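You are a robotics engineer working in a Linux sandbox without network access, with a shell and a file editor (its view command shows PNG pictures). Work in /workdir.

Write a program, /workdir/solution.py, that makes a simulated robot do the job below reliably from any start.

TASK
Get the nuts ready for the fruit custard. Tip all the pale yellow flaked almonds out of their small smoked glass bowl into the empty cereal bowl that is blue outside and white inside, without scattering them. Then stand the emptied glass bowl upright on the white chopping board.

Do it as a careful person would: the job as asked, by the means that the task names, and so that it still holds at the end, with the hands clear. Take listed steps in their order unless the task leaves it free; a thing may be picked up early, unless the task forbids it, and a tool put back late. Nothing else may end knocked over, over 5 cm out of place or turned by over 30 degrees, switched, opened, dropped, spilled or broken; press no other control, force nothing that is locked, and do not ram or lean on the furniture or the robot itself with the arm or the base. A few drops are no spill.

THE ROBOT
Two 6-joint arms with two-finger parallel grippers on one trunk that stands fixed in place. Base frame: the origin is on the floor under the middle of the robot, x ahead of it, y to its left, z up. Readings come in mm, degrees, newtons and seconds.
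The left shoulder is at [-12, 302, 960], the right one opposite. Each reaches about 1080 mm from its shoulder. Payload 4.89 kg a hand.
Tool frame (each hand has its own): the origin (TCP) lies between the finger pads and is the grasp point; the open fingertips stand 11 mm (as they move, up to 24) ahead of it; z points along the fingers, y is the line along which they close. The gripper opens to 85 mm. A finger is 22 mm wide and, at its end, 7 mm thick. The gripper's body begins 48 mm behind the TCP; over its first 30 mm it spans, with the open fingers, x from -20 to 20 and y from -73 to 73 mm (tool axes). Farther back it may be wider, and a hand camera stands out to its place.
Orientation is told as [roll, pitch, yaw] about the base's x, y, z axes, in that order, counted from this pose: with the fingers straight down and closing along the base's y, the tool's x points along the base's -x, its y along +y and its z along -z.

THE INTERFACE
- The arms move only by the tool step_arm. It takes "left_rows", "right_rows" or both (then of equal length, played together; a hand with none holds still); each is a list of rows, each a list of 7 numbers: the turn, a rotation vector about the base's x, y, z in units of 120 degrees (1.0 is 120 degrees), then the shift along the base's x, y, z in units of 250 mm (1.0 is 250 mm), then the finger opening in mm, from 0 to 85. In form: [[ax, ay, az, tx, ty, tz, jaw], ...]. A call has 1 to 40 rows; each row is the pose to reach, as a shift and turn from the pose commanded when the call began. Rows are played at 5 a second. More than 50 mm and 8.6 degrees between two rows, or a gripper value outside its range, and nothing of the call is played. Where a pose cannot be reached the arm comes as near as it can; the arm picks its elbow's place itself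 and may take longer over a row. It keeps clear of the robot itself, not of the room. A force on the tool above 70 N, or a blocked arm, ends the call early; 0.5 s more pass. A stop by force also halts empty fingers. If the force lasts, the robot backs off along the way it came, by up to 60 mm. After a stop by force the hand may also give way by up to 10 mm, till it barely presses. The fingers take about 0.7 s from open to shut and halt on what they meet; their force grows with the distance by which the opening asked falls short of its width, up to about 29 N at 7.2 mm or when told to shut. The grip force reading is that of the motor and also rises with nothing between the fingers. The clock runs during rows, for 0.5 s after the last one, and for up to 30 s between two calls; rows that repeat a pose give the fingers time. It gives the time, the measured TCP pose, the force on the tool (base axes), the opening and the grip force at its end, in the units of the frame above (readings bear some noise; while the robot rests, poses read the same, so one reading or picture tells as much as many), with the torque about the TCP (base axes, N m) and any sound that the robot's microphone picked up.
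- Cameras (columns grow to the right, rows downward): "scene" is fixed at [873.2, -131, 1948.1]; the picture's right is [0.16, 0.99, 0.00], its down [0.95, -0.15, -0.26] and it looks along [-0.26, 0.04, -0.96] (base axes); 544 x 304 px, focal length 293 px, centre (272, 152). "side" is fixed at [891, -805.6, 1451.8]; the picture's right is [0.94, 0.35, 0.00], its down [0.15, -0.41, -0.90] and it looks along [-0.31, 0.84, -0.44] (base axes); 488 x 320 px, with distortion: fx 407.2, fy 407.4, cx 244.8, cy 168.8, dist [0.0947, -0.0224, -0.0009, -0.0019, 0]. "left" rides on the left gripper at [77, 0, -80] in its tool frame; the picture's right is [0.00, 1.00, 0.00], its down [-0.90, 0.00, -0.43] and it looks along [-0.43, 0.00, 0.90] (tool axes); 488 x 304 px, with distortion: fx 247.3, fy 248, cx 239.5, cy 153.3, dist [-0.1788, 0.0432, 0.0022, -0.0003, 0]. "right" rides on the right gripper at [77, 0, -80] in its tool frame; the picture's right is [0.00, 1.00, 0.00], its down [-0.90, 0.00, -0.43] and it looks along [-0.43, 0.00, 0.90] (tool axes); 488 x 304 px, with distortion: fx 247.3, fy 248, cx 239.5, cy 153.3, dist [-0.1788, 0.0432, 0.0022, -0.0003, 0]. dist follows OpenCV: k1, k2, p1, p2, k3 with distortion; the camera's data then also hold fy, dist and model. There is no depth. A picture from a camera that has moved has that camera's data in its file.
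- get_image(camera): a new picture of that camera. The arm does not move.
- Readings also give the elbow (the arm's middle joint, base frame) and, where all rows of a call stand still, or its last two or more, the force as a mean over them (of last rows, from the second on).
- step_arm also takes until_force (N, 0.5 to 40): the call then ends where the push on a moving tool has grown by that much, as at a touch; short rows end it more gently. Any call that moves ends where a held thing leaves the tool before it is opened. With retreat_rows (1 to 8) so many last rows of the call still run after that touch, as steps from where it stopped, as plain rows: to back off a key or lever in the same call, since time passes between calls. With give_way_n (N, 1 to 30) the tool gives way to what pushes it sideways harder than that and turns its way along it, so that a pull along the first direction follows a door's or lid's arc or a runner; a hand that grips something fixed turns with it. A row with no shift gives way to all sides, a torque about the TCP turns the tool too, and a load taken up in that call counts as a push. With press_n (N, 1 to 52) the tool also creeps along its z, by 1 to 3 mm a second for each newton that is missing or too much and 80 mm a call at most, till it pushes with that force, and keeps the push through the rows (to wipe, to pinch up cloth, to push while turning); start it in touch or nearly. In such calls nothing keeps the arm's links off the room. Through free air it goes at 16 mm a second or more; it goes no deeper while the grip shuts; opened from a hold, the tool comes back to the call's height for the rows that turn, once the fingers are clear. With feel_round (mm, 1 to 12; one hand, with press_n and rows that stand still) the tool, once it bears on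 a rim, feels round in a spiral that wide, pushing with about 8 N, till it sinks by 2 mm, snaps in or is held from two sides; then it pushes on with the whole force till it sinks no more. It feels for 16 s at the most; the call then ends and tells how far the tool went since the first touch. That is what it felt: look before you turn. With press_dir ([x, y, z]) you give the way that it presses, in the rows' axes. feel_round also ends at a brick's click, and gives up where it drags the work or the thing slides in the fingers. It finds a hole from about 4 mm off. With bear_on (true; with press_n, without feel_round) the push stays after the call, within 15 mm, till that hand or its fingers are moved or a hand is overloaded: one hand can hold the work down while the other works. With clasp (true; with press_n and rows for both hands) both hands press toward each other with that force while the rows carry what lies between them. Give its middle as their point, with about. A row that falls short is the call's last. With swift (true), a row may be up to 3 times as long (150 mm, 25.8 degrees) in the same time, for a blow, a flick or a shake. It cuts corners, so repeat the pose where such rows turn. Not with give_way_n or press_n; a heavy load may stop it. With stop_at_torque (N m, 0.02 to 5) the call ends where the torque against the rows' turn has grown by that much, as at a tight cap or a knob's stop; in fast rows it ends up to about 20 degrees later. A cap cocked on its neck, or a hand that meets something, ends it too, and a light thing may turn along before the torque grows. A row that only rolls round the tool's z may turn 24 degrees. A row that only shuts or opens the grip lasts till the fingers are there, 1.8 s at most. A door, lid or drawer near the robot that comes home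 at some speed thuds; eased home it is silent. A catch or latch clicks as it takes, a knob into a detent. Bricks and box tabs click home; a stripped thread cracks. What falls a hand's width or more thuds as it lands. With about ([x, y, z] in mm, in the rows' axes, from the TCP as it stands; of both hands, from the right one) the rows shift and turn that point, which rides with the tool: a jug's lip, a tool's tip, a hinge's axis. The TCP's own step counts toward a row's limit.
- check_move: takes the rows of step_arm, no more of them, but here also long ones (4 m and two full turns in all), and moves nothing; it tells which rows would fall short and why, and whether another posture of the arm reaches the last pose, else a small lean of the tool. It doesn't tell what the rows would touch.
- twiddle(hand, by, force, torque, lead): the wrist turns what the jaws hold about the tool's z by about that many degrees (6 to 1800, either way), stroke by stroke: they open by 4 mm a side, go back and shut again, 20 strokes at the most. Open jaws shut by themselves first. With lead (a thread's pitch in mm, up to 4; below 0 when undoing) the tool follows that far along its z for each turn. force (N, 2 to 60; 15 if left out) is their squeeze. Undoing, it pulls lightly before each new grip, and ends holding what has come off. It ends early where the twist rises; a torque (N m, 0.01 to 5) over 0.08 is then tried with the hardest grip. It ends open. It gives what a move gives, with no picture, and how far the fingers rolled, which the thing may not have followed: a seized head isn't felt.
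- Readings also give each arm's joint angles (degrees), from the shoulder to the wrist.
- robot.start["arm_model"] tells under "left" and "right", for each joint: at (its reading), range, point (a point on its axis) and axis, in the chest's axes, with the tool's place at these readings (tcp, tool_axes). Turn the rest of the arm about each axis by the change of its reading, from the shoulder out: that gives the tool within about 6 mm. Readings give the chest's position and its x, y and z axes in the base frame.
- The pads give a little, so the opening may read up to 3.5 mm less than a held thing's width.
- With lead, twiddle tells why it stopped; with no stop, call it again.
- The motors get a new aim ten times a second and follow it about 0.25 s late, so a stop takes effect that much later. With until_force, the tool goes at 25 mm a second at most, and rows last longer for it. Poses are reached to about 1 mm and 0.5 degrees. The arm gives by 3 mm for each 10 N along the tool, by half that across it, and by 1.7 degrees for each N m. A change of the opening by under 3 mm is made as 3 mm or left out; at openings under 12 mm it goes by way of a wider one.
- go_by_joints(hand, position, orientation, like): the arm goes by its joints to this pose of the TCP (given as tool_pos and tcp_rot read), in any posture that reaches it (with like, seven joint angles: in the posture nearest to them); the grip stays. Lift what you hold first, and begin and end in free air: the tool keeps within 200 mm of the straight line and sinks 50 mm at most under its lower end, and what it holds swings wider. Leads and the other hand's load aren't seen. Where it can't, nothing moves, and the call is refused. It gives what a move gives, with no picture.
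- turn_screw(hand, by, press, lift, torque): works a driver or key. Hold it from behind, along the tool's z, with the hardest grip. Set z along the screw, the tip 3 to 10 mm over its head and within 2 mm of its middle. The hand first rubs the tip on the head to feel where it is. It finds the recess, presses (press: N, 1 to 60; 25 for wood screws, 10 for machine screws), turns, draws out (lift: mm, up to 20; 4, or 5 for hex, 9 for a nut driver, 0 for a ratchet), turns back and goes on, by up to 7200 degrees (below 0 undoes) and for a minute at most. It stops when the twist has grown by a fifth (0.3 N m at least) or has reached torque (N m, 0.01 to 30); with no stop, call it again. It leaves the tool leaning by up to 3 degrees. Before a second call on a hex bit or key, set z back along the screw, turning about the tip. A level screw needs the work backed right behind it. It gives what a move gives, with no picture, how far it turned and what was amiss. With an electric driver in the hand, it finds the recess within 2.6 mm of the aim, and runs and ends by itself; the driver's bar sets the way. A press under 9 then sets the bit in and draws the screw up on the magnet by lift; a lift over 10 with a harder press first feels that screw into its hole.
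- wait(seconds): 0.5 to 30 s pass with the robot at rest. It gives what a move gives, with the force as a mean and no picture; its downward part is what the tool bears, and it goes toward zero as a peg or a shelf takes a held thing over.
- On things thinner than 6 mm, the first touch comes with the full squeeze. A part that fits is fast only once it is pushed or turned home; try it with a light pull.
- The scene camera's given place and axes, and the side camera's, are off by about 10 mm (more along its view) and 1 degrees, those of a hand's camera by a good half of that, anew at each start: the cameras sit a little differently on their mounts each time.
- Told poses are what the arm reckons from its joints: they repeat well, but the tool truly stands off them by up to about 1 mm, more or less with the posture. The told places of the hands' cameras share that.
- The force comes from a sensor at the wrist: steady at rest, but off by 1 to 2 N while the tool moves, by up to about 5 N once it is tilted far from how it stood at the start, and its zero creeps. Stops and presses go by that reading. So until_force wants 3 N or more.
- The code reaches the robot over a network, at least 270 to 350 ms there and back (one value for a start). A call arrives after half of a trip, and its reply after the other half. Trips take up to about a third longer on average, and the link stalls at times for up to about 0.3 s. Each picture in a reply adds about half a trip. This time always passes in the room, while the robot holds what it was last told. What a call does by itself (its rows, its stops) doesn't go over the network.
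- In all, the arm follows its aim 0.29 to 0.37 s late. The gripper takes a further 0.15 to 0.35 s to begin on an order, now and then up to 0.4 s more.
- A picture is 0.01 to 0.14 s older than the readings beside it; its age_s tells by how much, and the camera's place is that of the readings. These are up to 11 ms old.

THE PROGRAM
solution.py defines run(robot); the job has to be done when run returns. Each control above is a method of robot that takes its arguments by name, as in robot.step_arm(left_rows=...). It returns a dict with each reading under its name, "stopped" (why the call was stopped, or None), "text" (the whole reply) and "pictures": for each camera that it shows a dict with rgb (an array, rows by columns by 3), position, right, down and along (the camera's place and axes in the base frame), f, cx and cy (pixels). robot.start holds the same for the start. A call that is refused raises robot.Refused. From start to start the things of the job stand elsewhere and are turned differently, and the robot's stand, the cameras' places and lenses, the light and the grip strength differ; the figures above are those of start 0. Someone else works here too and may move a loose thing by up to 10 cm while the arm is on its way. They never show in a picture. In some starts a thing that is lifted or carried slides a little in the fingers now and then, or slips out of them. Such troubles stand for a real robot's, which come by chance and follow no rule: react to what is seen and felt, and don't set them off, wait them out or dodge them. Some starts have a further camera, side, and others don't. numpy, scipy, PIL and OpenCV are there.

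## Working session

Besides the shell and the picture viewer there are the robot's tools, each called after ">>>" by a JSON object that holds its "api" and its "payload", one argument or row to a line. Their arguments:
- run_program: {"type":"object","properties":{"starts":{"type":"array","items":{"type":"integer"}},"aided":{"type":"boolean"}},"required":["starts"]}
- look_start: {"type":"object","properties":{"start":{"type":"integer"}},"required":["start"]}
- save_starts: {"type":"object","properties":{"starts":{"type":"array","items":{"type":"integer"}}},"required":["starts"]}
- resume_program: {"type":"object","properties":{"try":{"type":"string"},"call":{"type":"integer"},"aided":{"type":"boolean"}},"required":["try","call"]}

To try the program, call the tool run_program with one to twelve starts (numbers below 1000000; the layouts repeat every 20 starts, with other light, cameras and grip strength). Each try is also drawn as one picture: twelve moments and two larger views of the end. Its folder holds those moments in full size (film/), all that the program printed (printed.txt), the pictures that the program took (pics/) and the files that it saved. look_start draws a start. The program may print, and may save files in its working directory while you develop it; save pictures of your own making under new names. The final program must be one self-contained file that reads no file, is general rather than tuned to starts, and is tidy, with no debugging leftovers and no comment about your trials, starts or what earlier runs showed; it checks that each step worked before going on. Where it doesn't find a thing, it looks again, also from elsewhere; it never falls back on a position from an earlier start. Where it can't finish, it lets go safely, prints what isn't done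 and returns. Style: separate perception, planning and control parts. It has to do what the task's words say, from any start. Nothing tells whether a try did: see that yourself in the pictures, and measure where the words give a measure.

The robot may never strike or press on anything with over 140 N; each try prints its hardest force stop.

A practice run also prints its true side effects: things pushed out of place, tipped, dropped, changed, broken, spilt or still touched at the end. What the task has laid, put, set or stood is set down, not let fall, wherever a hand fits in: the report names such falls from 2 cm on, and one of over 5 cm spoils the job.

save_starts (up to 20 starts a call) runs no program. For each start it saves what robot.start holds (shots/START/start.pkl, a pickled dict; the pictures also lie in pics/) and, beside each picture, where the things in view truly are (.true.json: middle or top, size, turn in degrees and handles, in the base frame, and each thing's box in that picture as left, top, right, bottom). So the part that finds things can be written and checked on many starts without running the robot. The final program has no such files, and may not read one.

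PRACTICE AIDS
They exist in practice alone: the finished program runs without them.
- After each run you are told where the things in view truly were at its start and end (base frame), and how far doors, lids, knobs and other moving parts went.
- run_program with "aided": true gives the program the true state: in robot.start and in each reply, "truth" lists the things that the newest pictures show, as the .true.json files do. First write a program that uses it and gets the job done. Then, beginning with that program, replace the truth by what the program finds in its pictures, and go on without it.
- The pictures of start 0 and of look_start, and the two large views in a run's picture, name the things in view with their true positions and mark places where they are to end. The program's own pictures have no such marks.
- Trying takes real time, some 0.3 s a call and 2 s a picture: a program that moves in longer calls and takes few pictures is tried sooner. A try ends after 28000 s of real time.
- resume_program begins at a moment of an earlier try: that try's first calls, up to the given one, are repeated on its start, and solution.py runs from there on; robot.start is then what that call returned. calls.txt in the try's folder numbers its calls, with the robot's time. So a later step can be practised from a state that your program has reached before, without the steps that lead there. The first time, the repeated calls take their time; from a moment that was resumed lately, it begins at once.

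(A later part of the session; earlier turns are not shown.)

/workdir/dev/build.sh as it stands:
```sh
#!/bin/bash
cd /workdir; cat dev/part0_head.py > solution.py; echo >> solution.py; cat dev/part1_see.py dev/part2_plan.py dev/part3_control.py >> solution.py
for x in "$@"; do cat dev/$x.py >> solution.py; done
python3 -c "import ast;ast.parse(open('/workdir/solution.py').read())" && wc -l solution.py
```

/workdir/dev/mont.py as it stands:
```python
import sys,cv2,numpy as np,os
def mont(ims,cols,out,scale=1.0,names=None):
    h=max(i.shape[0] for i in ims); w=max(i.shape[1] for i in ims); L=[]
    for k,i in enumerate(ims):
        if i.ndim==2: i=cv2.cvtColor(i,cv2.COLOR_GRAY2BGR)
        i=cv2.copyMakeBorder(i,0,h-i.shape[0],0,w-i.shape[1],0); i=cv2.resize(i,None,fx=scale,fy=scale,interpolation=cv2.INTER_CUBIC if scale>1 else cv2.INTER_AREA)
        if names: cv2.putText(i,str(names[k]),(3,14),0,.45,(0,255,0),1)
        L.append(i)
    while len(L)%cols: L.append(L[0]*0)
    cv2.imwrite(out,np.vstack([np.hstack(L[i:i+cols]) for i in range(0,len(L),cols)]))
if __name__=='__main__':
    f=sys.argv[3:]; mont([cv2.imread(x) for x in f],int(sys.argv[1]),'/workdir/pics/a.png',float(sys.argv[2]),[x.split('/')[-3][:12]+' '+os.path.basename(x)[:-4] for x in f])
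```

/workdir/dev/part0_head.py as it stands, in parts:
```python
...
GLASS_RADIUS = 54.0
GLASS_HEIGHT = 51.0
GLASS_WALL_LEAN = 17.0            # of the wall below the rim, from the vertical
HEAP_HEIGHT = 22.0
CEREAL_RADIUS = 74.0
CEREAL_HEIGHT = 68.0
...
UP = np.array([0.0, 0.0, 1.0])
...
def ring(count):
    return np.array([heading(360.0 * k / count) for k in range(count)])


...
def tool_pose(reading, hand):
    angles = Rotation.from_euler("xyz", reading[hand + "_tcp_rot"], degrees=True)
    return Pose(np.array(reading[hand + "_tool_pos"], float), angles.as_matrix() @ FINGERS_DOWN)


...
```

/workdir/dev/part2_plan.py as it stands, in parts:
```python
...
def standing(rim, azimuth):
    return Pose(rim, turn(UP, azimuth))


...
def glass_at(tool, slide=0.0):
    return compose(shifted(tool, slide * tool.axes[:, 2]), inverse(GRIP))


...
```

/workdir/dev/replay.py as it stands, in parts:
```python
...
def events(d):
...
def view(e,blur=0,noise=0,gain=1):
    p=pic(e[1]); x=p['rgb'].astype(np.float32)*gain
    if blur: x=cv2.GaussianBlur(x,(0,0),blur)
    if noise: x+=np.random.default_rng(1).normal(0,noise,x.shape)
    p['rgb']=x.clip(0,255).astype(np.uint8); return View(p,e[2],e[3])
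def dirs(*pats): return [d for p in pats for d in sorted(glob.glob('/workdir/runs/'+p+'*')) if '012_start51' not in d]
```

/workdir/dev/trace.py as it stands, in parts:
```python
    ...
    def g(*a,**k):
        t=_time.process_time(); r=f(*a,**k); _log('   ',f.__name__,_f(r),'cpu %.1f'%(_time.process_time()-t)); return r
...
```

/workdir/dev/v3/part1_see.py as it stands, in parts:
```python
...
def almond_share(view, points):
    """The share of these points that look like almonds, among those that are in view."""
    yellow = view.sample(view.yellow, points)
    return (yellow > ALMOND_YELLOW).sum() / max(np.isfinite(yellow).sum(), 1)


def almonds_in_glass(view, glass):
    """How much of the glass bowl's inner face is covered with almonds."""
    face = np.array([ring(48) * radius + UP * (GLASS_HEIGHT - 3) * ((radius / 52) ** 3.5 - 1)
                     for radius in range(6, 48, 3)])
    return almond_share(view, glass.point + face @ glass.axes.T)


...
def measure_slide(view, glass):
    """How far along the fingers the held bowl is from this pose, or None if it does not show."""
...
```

View /workdir/pics/a.png

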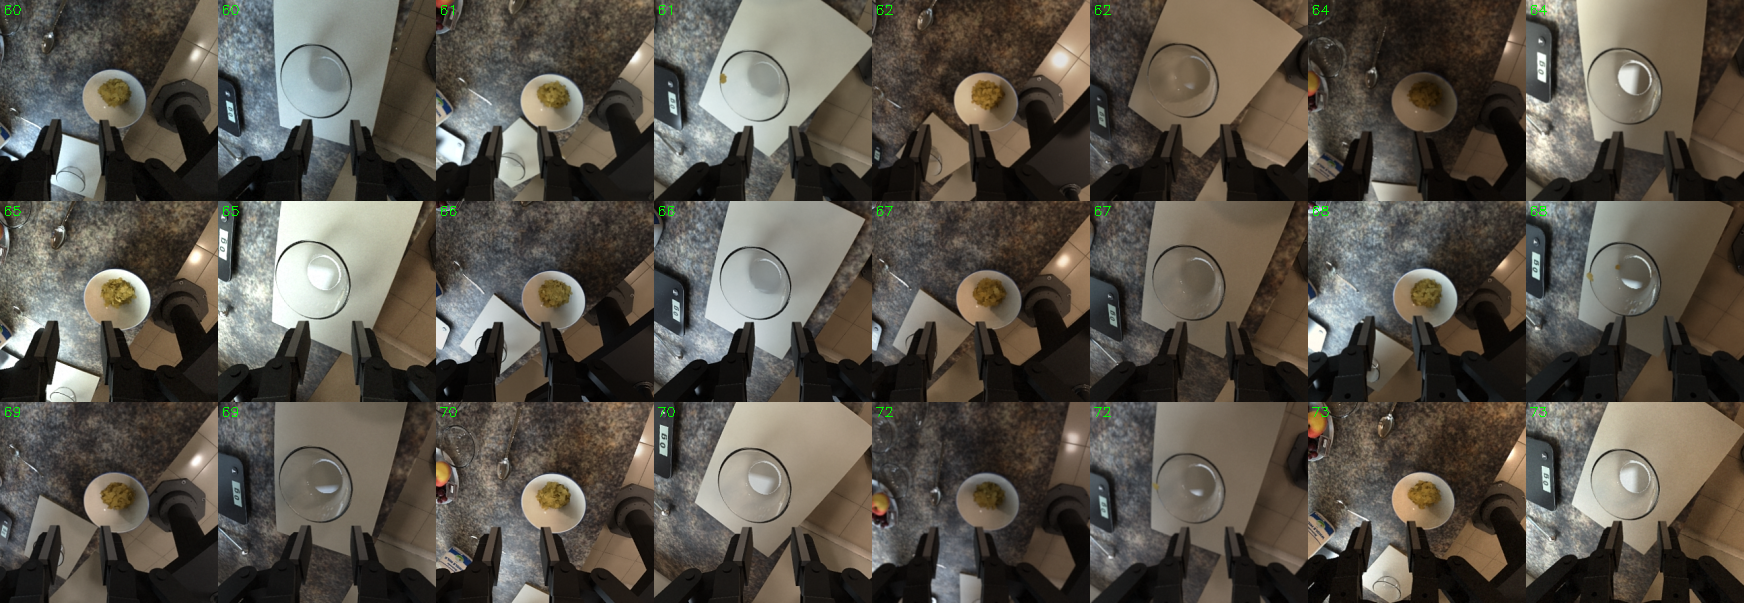

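```bash
cd /workdir && python3 - <<'E'
import sys,glob,cv2; sys.path.insert(0,'dev')
from mont import mont
ims=[];n=[]
for d in ('017_start61','017_start68','017_start72'):
    f=sorted(glob.glob(f'runs/{d}/pics/*_right.png'))
    ims+=[cv2.imread(f[-4])[40:300,0:300],cv2.imread(f[-3])[40:200,100:285]]; n+=[d+' 124',d]
    ims[-1]=cv2.resize(ims[-1],(300,260),interpolation=cv2.INTER_CUBIC)
mont(ims[0::2]+ims[1::2],3,'pics/a.png',1.7,n[0::2]+n[1::2])
E
```

```text
(no output)
```

View /workdir/pics/a.png

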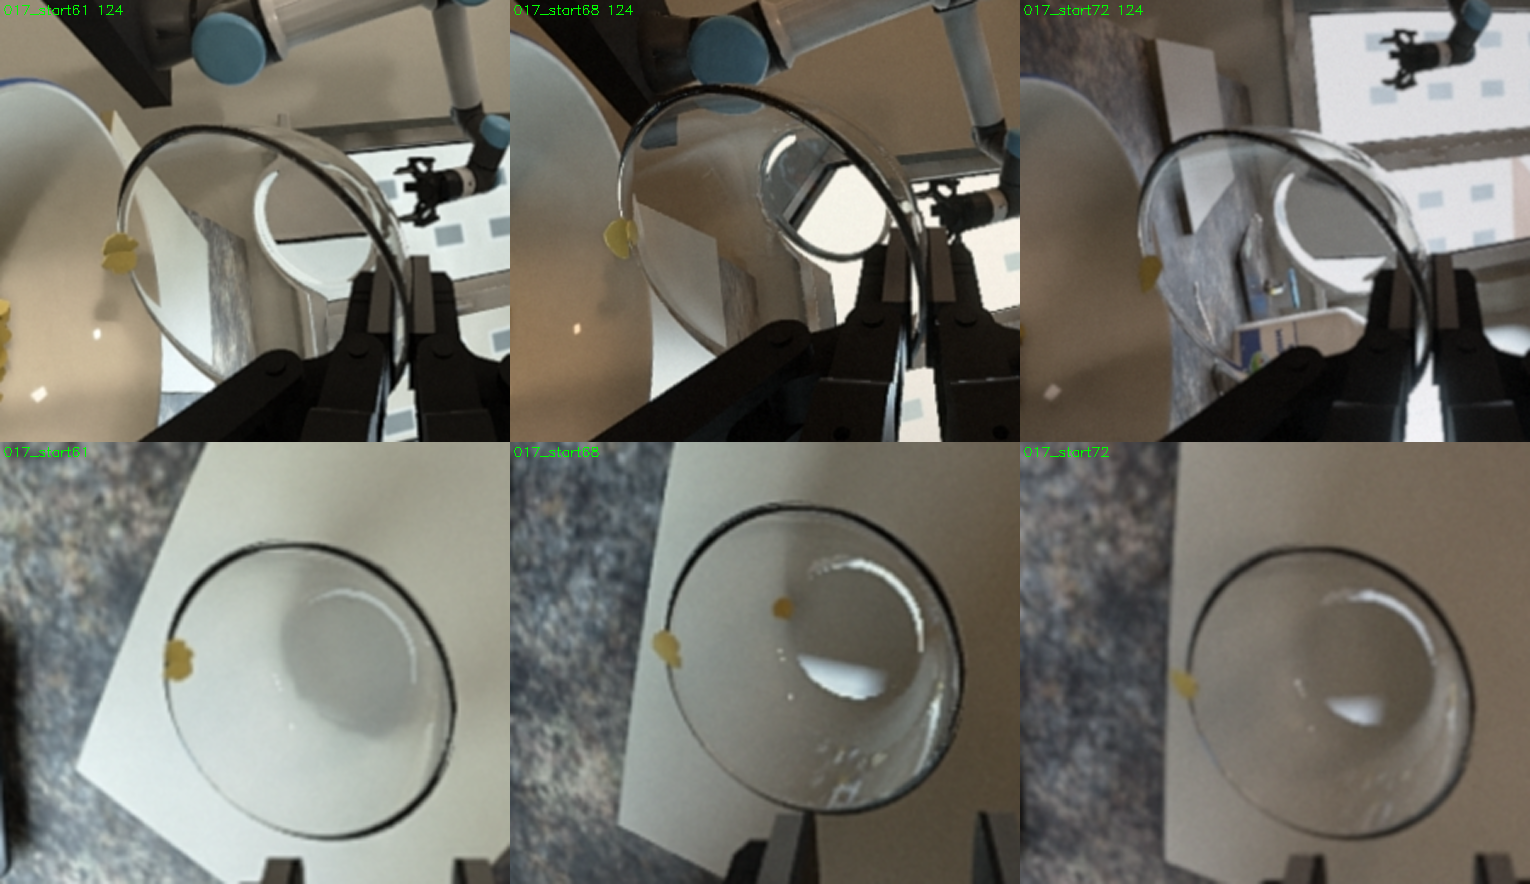

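```bash
cd /workdir && sed -n 14,22p runs/017_start61/calls.txt | tr '\n' ';'; cat > dev/shake.py <<'E'

def run(robot):
    R=[robot.start]
    def pic(tag):
        p=robot.get_image(camera='right')['pictures']['right']; cv2.imwrite(f'k{len(R)}_{tag}.png',p['rgb'][...,::-1])
    tool=tool_pose(R[0],'right'); g=glass_at(tool); lip=g.point+g.axes[:,0]*GLASS_RADIUS; ax=g.axes[:,1]; fw=np.cross(ax,UP)
    def go(tag,seq,**k):
        rows=[[*(ax*a/120),*(np.array(s,float)/250),0] for a,s in seq]
        r=robot.step_arm(right_rows=rows,about=(lip-tool.point).tolist(),**k); R.append(r); print(tag,r['t'],r['stopped'],r['right_opening']); pic(tag)
    Z=np.zeros(3)
    for m in MOVES:
        if m=='rock': go(m,2*[(-8,Z),(-16,Z),(-24,Z),(-16,Z),(-8,Z),(0,Z)]+[(0,Z)])
        if m=='bob': go(m,3*[(0,UP*30),(0,Z)]+[(0,Z)])
        if m=='side': go(m,3*[(0,ax*15),(0,-ax*15)]+[(0,Z)]*2)
        if m=='fore': go(m,3*[(0,fw*15),(0,-fw*15)]+[(0,Z)]*2)
        if m=='flick': go(m,2*[(-22,UP*30),(-22,UP*30),(0,Z),(0,Z)],swift=True)
        if m=='big': go(m,2*[(0,UP*100),(0,UP*100),(0,Z),(0,Z)],swift=True)
MOVES='rock bob side fore flick big'.split()
E
dev/build.sh shake
```

```text
14 46.6 s get_image;15 52.0 s step_arm;16 52.4 s get_image;17 61.6 s step_arm;18 62.0 s get_image;19 67.9 s step_arm;20 69.9 s step_arm;21 70.3 s get_image;22 75.5 s step_arm;979 solution.py
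```

>>> {"api": "resume_program", "payload": {
  "try": "017_start61",
  "call": 18
}}

```text
start 61: the program ran to its end; ended at 82 s after 12 calls; force stops 0; side effects: almond bowl tipped; almond bowl is still touched; picture: runs/018_start61/film.png
truly, at the start (base frame, mm): smoked glass bowl middle [889.0, -158.0, 926.0], turned -90.0 degrees; cereal bowl middle [552.0, -189.0, 934.0], turned -75.0 degrees; chopping board top [545.0, 97.0, 912.0], turned -105.0 degrees; chopping board middle [545.0, 97.0, 906.0], turned -105.0 degrees; kitchen scale tare button middle [758.0, 189.0, 919.0], slid to -0.0 (shut 0.0, open 2.0); lid middle [888.0, 68.0, 1139.0], turned -24.0 degrees
truly, at the end (base frame, mm): smoked glass bowl middle [543.0, -177.0, 1038.0], turned -137.0 degrees; cereal bowl middle [552.0, -189.0, 934.0], turned -75.0 degrees; chopping board top [545.0, 97.0, 912.0], turned -105.0 degrees; spoon middle [732.0, -415.0, 909.0], turned 85.0 degrees; teaspoon middle [768.0, -65.0, 907.0], turned -10.0 degrees; top counter drawer middle [682.0, -350.0, 771.0], slid to 0.0 (shut 0.0, open 475.0); chopping board middle [545.0, 97.0, 906.0], turned -105.0 degrees; saffron box lid middle [897.0, -249.0, 930.0], turned -92.0 degrees; saffron box middle [896.0, -248.0, 925.0], turned -92.0 degrees; fluted glass bowl middle [859.0, -393.0, 928.0], turned -90.0 degrees; grape middle [929.0, -212.0, 927.0], turned -90.0 degrees; grape middle [935.0, -234.0, 933.0], turned -90.0 degrees; grape middle [925.0, -265.0, 914.0], turned -90.0 degrees; apple middle [930.0, -302.0, 944.0], turned -90.0 degrees; grape middle [946.0, -201.0, 929.0], turned -90.0 degrees; grape middle [959.0, -252.0, 958.0], turned -90.0 degrees
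truly, parts that move: kitchen scale tare button slides from 0 (shut) to 2 (open) mm: -0 at the start, -0 to -0 on the way, -0 at the end; top counter drawer slides from 0 (shut) to 475 (open) mm: 0 at the start, 0 to 0 on the way, 0 at the end
rock 65.8 None 4.0
bob 68.8 None 4.0
side 72.0 None 4.0
fore 75.2 None 4.0
flick 78.4 None 4.0
big 81.6 None 4.0
```

```bash
cd /workdir && cat > dev/kview.py <<'E'
import sys,glob,cv2,os; sys.path.insert(0,'/workdir/dev')
from mont import mont
f=[x for d in sys.argv[2:] for x in sorted(glob.glob(f'/workdir/runs/{d}*/k*.png'))]
mont([cv2.imread(x)[70:250,0:190] for x in f],int(sys.argv[1]),'/workdir/pics/a.png',1.1,[x.split('start')[-1][:-4] for x in f])
E
python3 dev/kview.py 6 018
```

```text
(no output)
```

View /workdir/pics/a.png

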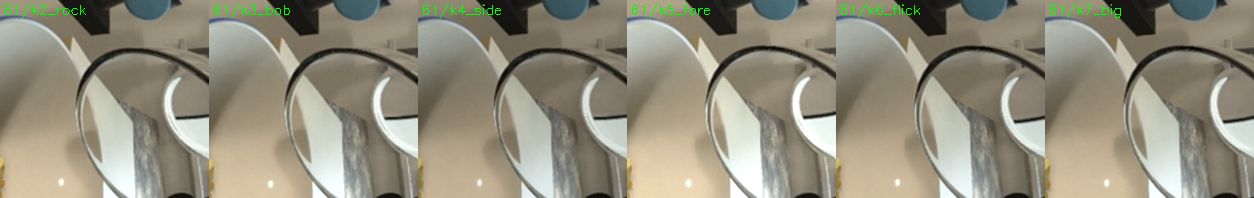

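```bash
cd /workdir && sed -i "s/^    Z=np.zeros(3)/    Z=np.zeros(3); pic('before')/; s/^MOVES=.*/MOVES='still rock bob flick'.split()/; s/^        if m=='rock'/        if m=='still': go(m,[(0,Z)]*8)\n        if m=='rock'/" dev/shake.py && dev/build.sh shake
```

```text
980 solution.py
```

>>> {"api": "resume_program", "payload": {
  "try": "017_start61",
  "call": 18
}}

```text
start 61: the program ran to its end; ended at 76 s after 9 calls; force stops 0; side effects: almond bowl tipped; almond bowl is still touched; picture: runs/019_start61/film.png
truly, at the start (base frame, mm): smoked glass bowl middle [889.0, -158.0, 926.0], turned -90.0 degrees; cereal bowl middle [552.0, -189.0, 934.0], turned -75.0 degrees; chopping board top [545.0, 97.0, 912.0], turned -105.0 degrees; chopping board middle [545.0, 97.0, 906.0], turned -105.0 degrees; kitchen scale tare button middle [758.0, 189.0, 919.0], slid to -0.0 (shut 0.0, open 2.0); lid middle [888.0, 68.0, 1139.0], turned -24.0 degrees
truly, at the end (base frame, mm): smoked glass bowl middle [544.0, -179.0, 1037.0], turned -136.0 degrees; cereal bowl middle [552.0, -189.0, 934.0], turned -75.0 degrees; chopping board top [545.0, 97.0, 912.0], turned -105.0 degrees; spoon middle [732.0, -415.0, 909.0], turned 85.0 degrees; teaspoon middle [768.0, -65.0, 907.0], turned -10.0 degrees; top counter drawer middle [682.0, -350.0, 771.0], slid to 0.0 (shut 0.0, open 475.0); chopping board middle [545.0, 97.0, 906.0], turned -105.0 degrees; saffron box lid middle [897.0, -249.0, 930.0], turned -92.0 degrees; saffron box middle [896.0, -248.0, 925.0], turned -92.0 degrees; fluted glass bowl middle [859.0, -393.0, 928.0], turned -90.0 degrees; grape middle [929.0, -212.0, 927.0], turned -90.0 degrees; grape middle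 [935.0, -234.0, 933.0], turned -90.0 degrees; grape middle [925.0, -265.0, 914.0], turned -90.0 degrees; apple middle [930.0, -302.0, 944.0], turned -90.0 degrees; grape middle [946.0, -201.0, 929.0], turned -90.0 degrees; grape middle [959.0, -252.0, 958.0], turned -90.0 degrees
truly, parts that move: kitchen scale tare button slides from 0 (shut) to 2 (open) mm: -0 at the start, -0 to -0 on the way, -0 at the end; top counter drawer slides from 0 (shut) to 475 (open) mm: 0 at the start, 0 to 0 on the way, 0 at the end
still 65.4 None 4.0
rock 69.5 None 4.0
bob 72.6 None 4.0
flick 75.8 None 4.4
```

>>> {"api": "resume_program", "payload": {
  "try": "017_start68",
  "call": 18
}}

```text
start 68: the program ran to its end; ended at 74 s after 9 calls; force stops 0; side effects: almond bowl tipped; almond bowl is still touched; picture: runs/020_start68/film.png
truly, at the start (base frame, mm): smoked glass bowl middle [889.0, -109.0, 926.0], turned -90.0 degrees; cereal bowl middle [540.0, -134.0, 934.0], turned -83.0 degrees; chopping board top [537.0, 215.0, 912.0], turned -86.0 degrees; chopping board middle [537.0, 215.0, 906.0], turned -86.0 degrees
truly, at the end (base frame, mm): smoked glass bowl middle [525.0, -116.0, 1040.0], turned -126.0 degrees; cereal bowl middle [540.0, -134.0, 934.0], turned -83.0 degrees; chopping board top [537.0, 215.0, 912.0], turned -86.0 degrees; spoon middle [732.0, -365.0, 909.0], turned 85.0 degrees; teaspoon middle [768.0, -15.0, 907.0], turned -10.0 degrees; top counter drawer middle [682.0, -300.0, 771.0], slid to 0.0 (shut 0.0, open 475.0); saffron box lid middle [897.0, -199.0, 930.0], turned -92.0 degrees; saffron box middle [896.0, -198.0, 925.0], turned -92.0 degrees; fluted glass bowl middle [859.0, -344.0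, 928.0], turned -90.0 degrees; grape middle [929.0, -162.0, 927.0], turned -90.0 degrees; grape middle [935.0, -184.0, 933.0], turned -90.0 degrees; grape middle [925.0, -215.0, 914.0], turned -90.0 degrees; apple middle [930.0, -253.0, 944.0], turned -90.0 degrees; chopping board middle [537.0, 215.0, 906.0], turned -86.0 degrees; grape middle [946.0, -151.0, 929.0], turned -90.0 degrees; grape middle [959.0, -202.0, 958.0], turned -90.0 degrees
truly, parts that move: top counter drawer slides from 0 (shut) to 475 (open) mm: 0 at the start, 0 to 0 on the way, 0 at the end; kitchen scale tare button slides from 0 (shut) to 2 (open) mm: -0 at the start, -0 to -0 on the way, -0 at the end
still 63.0 None 4.0
rock 67.0 None 4.0
bob 70.0 None 4.0
flick 73.1 None 4.0
```

>>> {"api": "resume_program", "payload": {
  "try": "017_start72",
  "call": 18
}}

```text
start 72: the program ran to its end; ended at 75 s after 9 calls; force stops 0; side effects: almond bowl tipped; almond bowl is still touched; picture: runs/021_start72/film.png
truly, at the start (base frame, mm): smoked glass bowl middle [889.0, -158.0, 926.0], turned -90.0 degrees; cereal bowl middle [585.0, -387.0, 934.0], turned 68.0 degrees; chopping board top [528.0, 82.0, 912.0], turned 96.0 degrees; chopping board middle [528.0, 82.0, 906.0], turned 96.0 degrees
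truly, at the end (base frame, mm): smoked glass bowl middle [582.0, -370.0, 1039.0], turned -159.0 degrees; cereal bowl middle [585.0, -387.0, 934.0], turned 68.0 degrees; chopping board top [528.0, 82.0, 912.0], turned 96.0 degrees; spoon middle [732.0, -415.0, 909.0], turned 85.0 degrees; fluted glass bowl middle [859.0, -393.0, 928.0], turned -90.0 degrees; top counter drawer middle [682.0, -350.0, 771.0], slid to 0.0 (shut 0.0, open 475.0); fluted glass bowl middle [900.0, -525.0, 928.0], turned -83.0 degrees; saffron box lid middle [897.0, -249.0, 930.0], turned -92.0 degrees; saffron box middle [896.0, -248.0, 925.0], turned -92.0 degrees; whisk middle [775.0, -680.0, 927.0], turned 86.0 degrees; apple middle [930.0, -302.0, 944.0], turned -90.0 degrees; grape middle [935.0, -234.0, 933.0], turned -90.0 degrees; grape middle [962.0, -274.0, 953.0], turned -90.0 degrees; grape middle [959.0, -252.0, 958.0], turned -90.0 degrees; grape middle [929.0, -212.0, 927.0], turned -90.0 degrees; grape middle [958.0, -234.0, 933.0], turned -90.0 degrees
truly, parts that move: top counter drawer slides from 0 (shut) to 475 (open) mm: 0 at the start, 0 to 0 on the way, 0 at the end
still 64.4 None 4.8
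rock 68.3 None 4.4
bob 71.1 None 4.4
flick 74.3 None 4.4
```

```bash
cd /workdir && python3 dev/kview.py 5 019 020 021
```

```text
(no output)
```

View /workdir/pics/a.png

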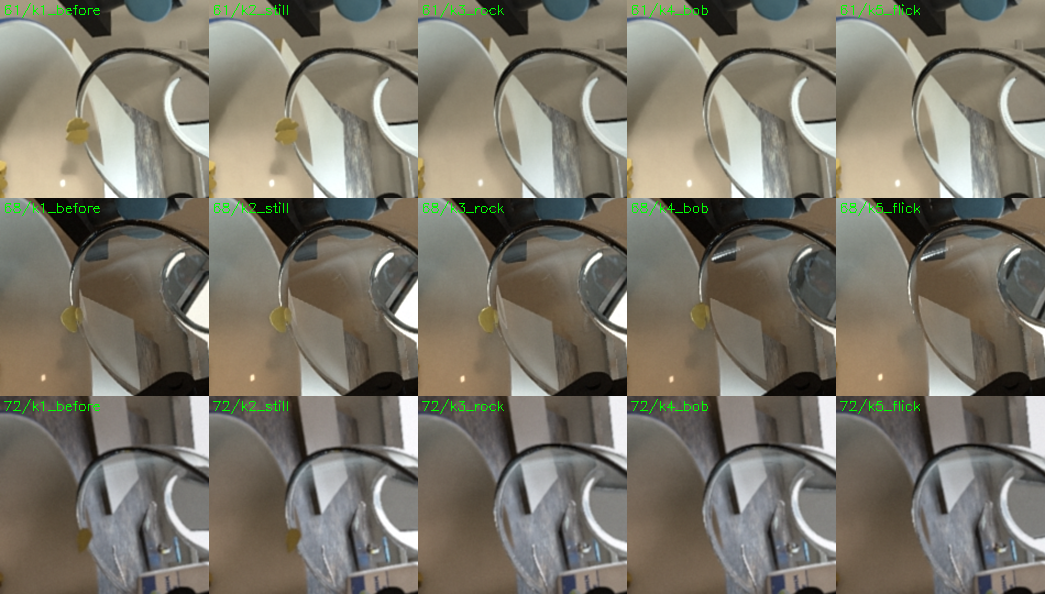

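```bash
cd /workdir && python3 - <<'E'
def sub(f,a,b):
    s=open(f).read(); assert s.count(a)==1,(f,a,s.count(a)); open(f,'w').write(s.replace(a,b))
sub('dev/part1_see.py','''    """How much of the glass bowl's inner face is covered with almonds."""
    face = np.array([ring(48) * radius + UP * (GLASS_HEIGHT - 3) * ((radius / 52) ** 3.5 - 1)
                     for radius in range(6, 48, 3)])
    return almond_share(view, glass.point + face @ glass.axes.T)
''','''    """How much of the glass bowl's inner face, up to and over its lip, is covered with almonds."""
    profile = np.linspace(GLASS_PROFILE[:-1], GLASS_PROFILE[1:], 6, endpoint=False).reshape(-1, 2)
    face = np.array([ring(120) * radius - UP * depth for radius, depth in profile])
    return almond_share(view, glass.point + face @ glass.axes.T)
''')
sub('dev/part0_head.py','''HEAP_HEIGHT = 22.0
''','''GLASS_PROFILE = ((10, 48), (28, 43), (41, 27), (48, 12), (53, 0), (60, -6))   # radius and depth
HEAP_HEIGHT = 22.0
''')
E
cat > dev/t23.py <<'E'
from replay import *
rows=[]
for d in dirs('011','012','013','014','017'):
    E=events(d); st=int(d.split('start')[-1])
    hold=[e for e in E if e[0]=='measure_slide']; full=[]
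    for e in hold:
        v=view(e)
        if v.tool.axes[2,2]>0.1: full.append((e,v))
    e,v=full[0]; s=measure_slide(v,glass_at(v.tool)) or 0; g=glass_at(v.tool,s)
    e2=[e for e in E if e[0]=='find_glass_bowl'][-1]; v2=view(e2); g2=standing(e2[4],0)
    o=[]
    for th in (0.45,0.35,0.28):
        ALMOND_YELLOW=th; o+=[almonds_in_glass(v,g),almonds_in_glass(v2,g2)]
    rows.append((d.split('/')[-1],np.round(np.array(o)*1000,1)))
print(len(rows))
for n,o in rows:
    if o.max()>0: print(n,o)
E
sed -i "s/^MOVES=.*/MOVES='flick flick'.split()/" dev/shake.py && dev/build.sh shake; cd dev; python3 t23.py
```

```text
981 solution.py
37
014_start18 [4.9 0.8 4.9 0.8 4.9 0.8]
017_start61 [12.1  3.9 12.1  3.9 12.1  3.9]
017_start68 [4.1 1.7 4.1 1.7 4.1 1.7]
017_start72 [3.4 0.3 3.4 0.3 3.4 0.3]
```

>>> {"api": "resume_program", "payload": {
  "try": "017_start61",
  "call": 18
}}

```text
start 61: the program ran to its end; ended at 69 s after 5 calls; force stops 0; side effects: almond bowl tipped; almond bowl is still touched; picture: runs/022_start61/film.png
truly, at the start (base frame, mm): smoked glass bowl middle [889.0, -158.0, 926.0], turned -90.0 degrees; cereal bowl middle [552.0, -189.0, 934.0], turned -75.0 degrees; chopping board top [545.0, 97.0, 912.0], turned -105.0 degrees; chopping board middle [545.0, 97.0, 906.0], turned -105.0 degrees; kitchen scale tare button middle [758.0, 189.0, 919.0], slid to -0.0 (shut 0.0, open 2.0); lid middle [888.0, 68.0, 1139.0], turned -24.0 degrees
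truly, at the end (base frame, mm): smoked glass bowl middle [541.0, -174.0, 1039.0], turned -136.0 degrees; cereal bowl middle [552.0, -189.0, 934.0], turned -75.0 degrees; chopping board top [545.0, 97.0, 912.0], turned -105.0 degrees; spoon middle [732.0, -415.0, 909.0], turned 85.0 degrees; teaspoon middle [768.0, -65.0, 907.0], turned -10.0 degrees; top counter drawer middle [682.0, -350.0, 771.0], slid to 0.0 (shut 0.0, open 475.0); chopping board middle [545.0, 97.0, 906.0], turned -105.0 degrees; saffron box lid middle [897.0, -249.0, 930.0], turned -92.0 degrees; saffron box middle [896.0, -248.0, 925.0], turned -92.0 degrees; fluted glass bowl middle [859.0, -393.0, 928.0], turned -90.0 degrees; grape middle [929.0, -212.0, 927.0], turned -90.0 degrees; grape middle [935.0, -234.0, 933.0], turned -90.0 degrees; grape middle [925.0, -265.0, 914.0], turned -90.0 degrees; apple middle [930.0, -302.0, 944.0], turned -90.0 degrees; grape middle [946.0, -201.0, 929.0], turned -90.0 degrees; grape middle [959.0, -252.0, 958.0], turned -90.0 degrees
truly, parts that move: kitchen scale tare button slides from 0 (shut) to 2 (open) mm: -0 at the start, -0 to -0 on the way, -0 at the end; top counter drawer slides from 0 (shut) to 475 (open) mm: 0 at the start, 0 to 0 on the way, 0 at the end
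flick 65.4 None 4.0
flick 68.5 None 4.0
```

>>> {"api": "resume_program", "payload": {
  "try": "017_start68",
  "call": 18
}}

```text
start 68: the program ran to its end; ended at 67 s after 5 calls; force stops 0; side effects: almond bowl tipped; almond bowl is still touched; picture: runs/023_start68/film.png
truly, at the start (base frame, mm): smoked glass bowl middle [889.0, -109.0, 926.0], turned -90.0 degrees; cereal bowl middle [540.0, -134.0, 934.0], turned -83.0 degrees; chopping board top [537.0, 215.0, 912.0], turned -86.0 degrees; chopping board middle [537.0, 215.0, 906.0], turned -86.0 degrees
truly, at the end (base frame, mm): smoked glass bowl middle [525.0, -115.0, 1041.0], turned -127.0 degrees; cereal bowl middle [540.0, -134.0, 934.0], turned -83.0 degrees; chopping board top [537.0, 215.0, 912.0], turned -86.0 degrees; spoon middle [732.0, -365.0, 909.0], turned 85.0 degrees; teaspoon middle [768.0, -15.0, 907.0], turned -10.0 degrees; top counter drawer middle [682.0, -300.0, 771.0], slid to 0.0 (shut 0.0, open 475.0); saffron box lid middle [897.0, -199.0, 930.0], turned -92.0 degrees; fluted glass bowl middle [859.0, -344.0, 928.0], turned -90.0 degrees; grape middle [929.0, -162.0, 927.0], turned -90.0 degrees; grape middle [935.0, -184.0, 933.0], turned -90.0 degrees; apple middle [930.0, -253.0, 944.0], turned -90.0 degrees; chopping board middle [537.0, 215.0, 906.0], turned -86.0 degrees; grape middle [946.0, -151.0, 929.0], turned -90.0 degrees; grape middle [959.0, -202.0, 958.0], turned -90.0 degrees; grape middle [962.0, -224.0, 953.0], turned -90.0 degrees; milk bottle middle [888.0, 118.0, 1021.0], turned -24.0 degrees
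truly, parts that move: top counter drawer slides from 0 (shut) to 475 (open) mm: 0 at the start, 0 to 0 on the way, 0 at the end
flick 63.0 None 4.0
flick 66.1 None 4.0
```

>>> {"api": "resume_program", "payload": {
  "try": "017_start72",
  "call": 18
}}

```text
start 72: the program ran to its end; ended at 68 s after 5 calls; force stops 0; side effects: almond bowl tipped; almond bowl is still touched; picture: runs/024_start72/film.png
truly, at the start (base frame, mm): smoked glass bowl middle [889.0, -158.0, 926.0], turned -90.0 degrees; cereal bowl middle [585.0, -387.0, 934.0], turned 68.0 degrees; chopping board top [528.0, 82.0, 912.0], turned 96.0 degrees; chopping board middle [528.0, 82.0, 906.0], turned 96.0 degrees
truly, at the end (base frame, mm): smoked glass bowl middle [583.0, -372.0, 1039.0], turned -160.0 degrees; cereal bowl middle [585.0, -387.0, 934.0], turned 68.0 degrees; chopping board top [528.0, 82.0, 912.0], turned 96.0 degrees; spoon middle [732.0, -415.0, 909.0], turned 85.0 degrees; fluted glass bowl middle [859.0, -393.0, 928.0], turned -90.0 degrees; top counter drawer middle [682.0, -350.0, 771.0], slid to 0.0 (shut 0.0, open 475.0); fluted glass bowl middle [900.0, -525.0, 928.0], turned -83.0 degrees; saffron box lid middle [897.0, -249.0, 930.0], turned -92.0 degrees; saffron box middle [896.0, -248.0, 925.0], turned -92.0 degrees; whisk middle [775.0, -680.0, 927.0], turned 86.0 degrees; apple middle [930.0, -302.0, 944.0], turned -90.0 degrees; grape middle [935.0, -234.0, 933.0], turned -90.0 degrees; grape middle [962.0, -274.0, 953.0], turned -90.0 degrees; grape middle [959.0, -252.0, 958.0], turned -90.0 degrees; grape middle [929.0, -212.0, 927.0], turned -90.0 degrees; grape middle [958.0, -234.0, 933.0], turned -90.0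 degrees
truly, parts that move: top counter drawer slides from 0 (shut) to 475 (open) mm: 0 at the start, 0 to 0 on the way, 0 at the end
flick 64.5 None 4.4
flick 67.5 None 4.4
```

```bash
cd /workdir && python3 dev/kview.py 9 022 023 024
```

```text
(no output)
```

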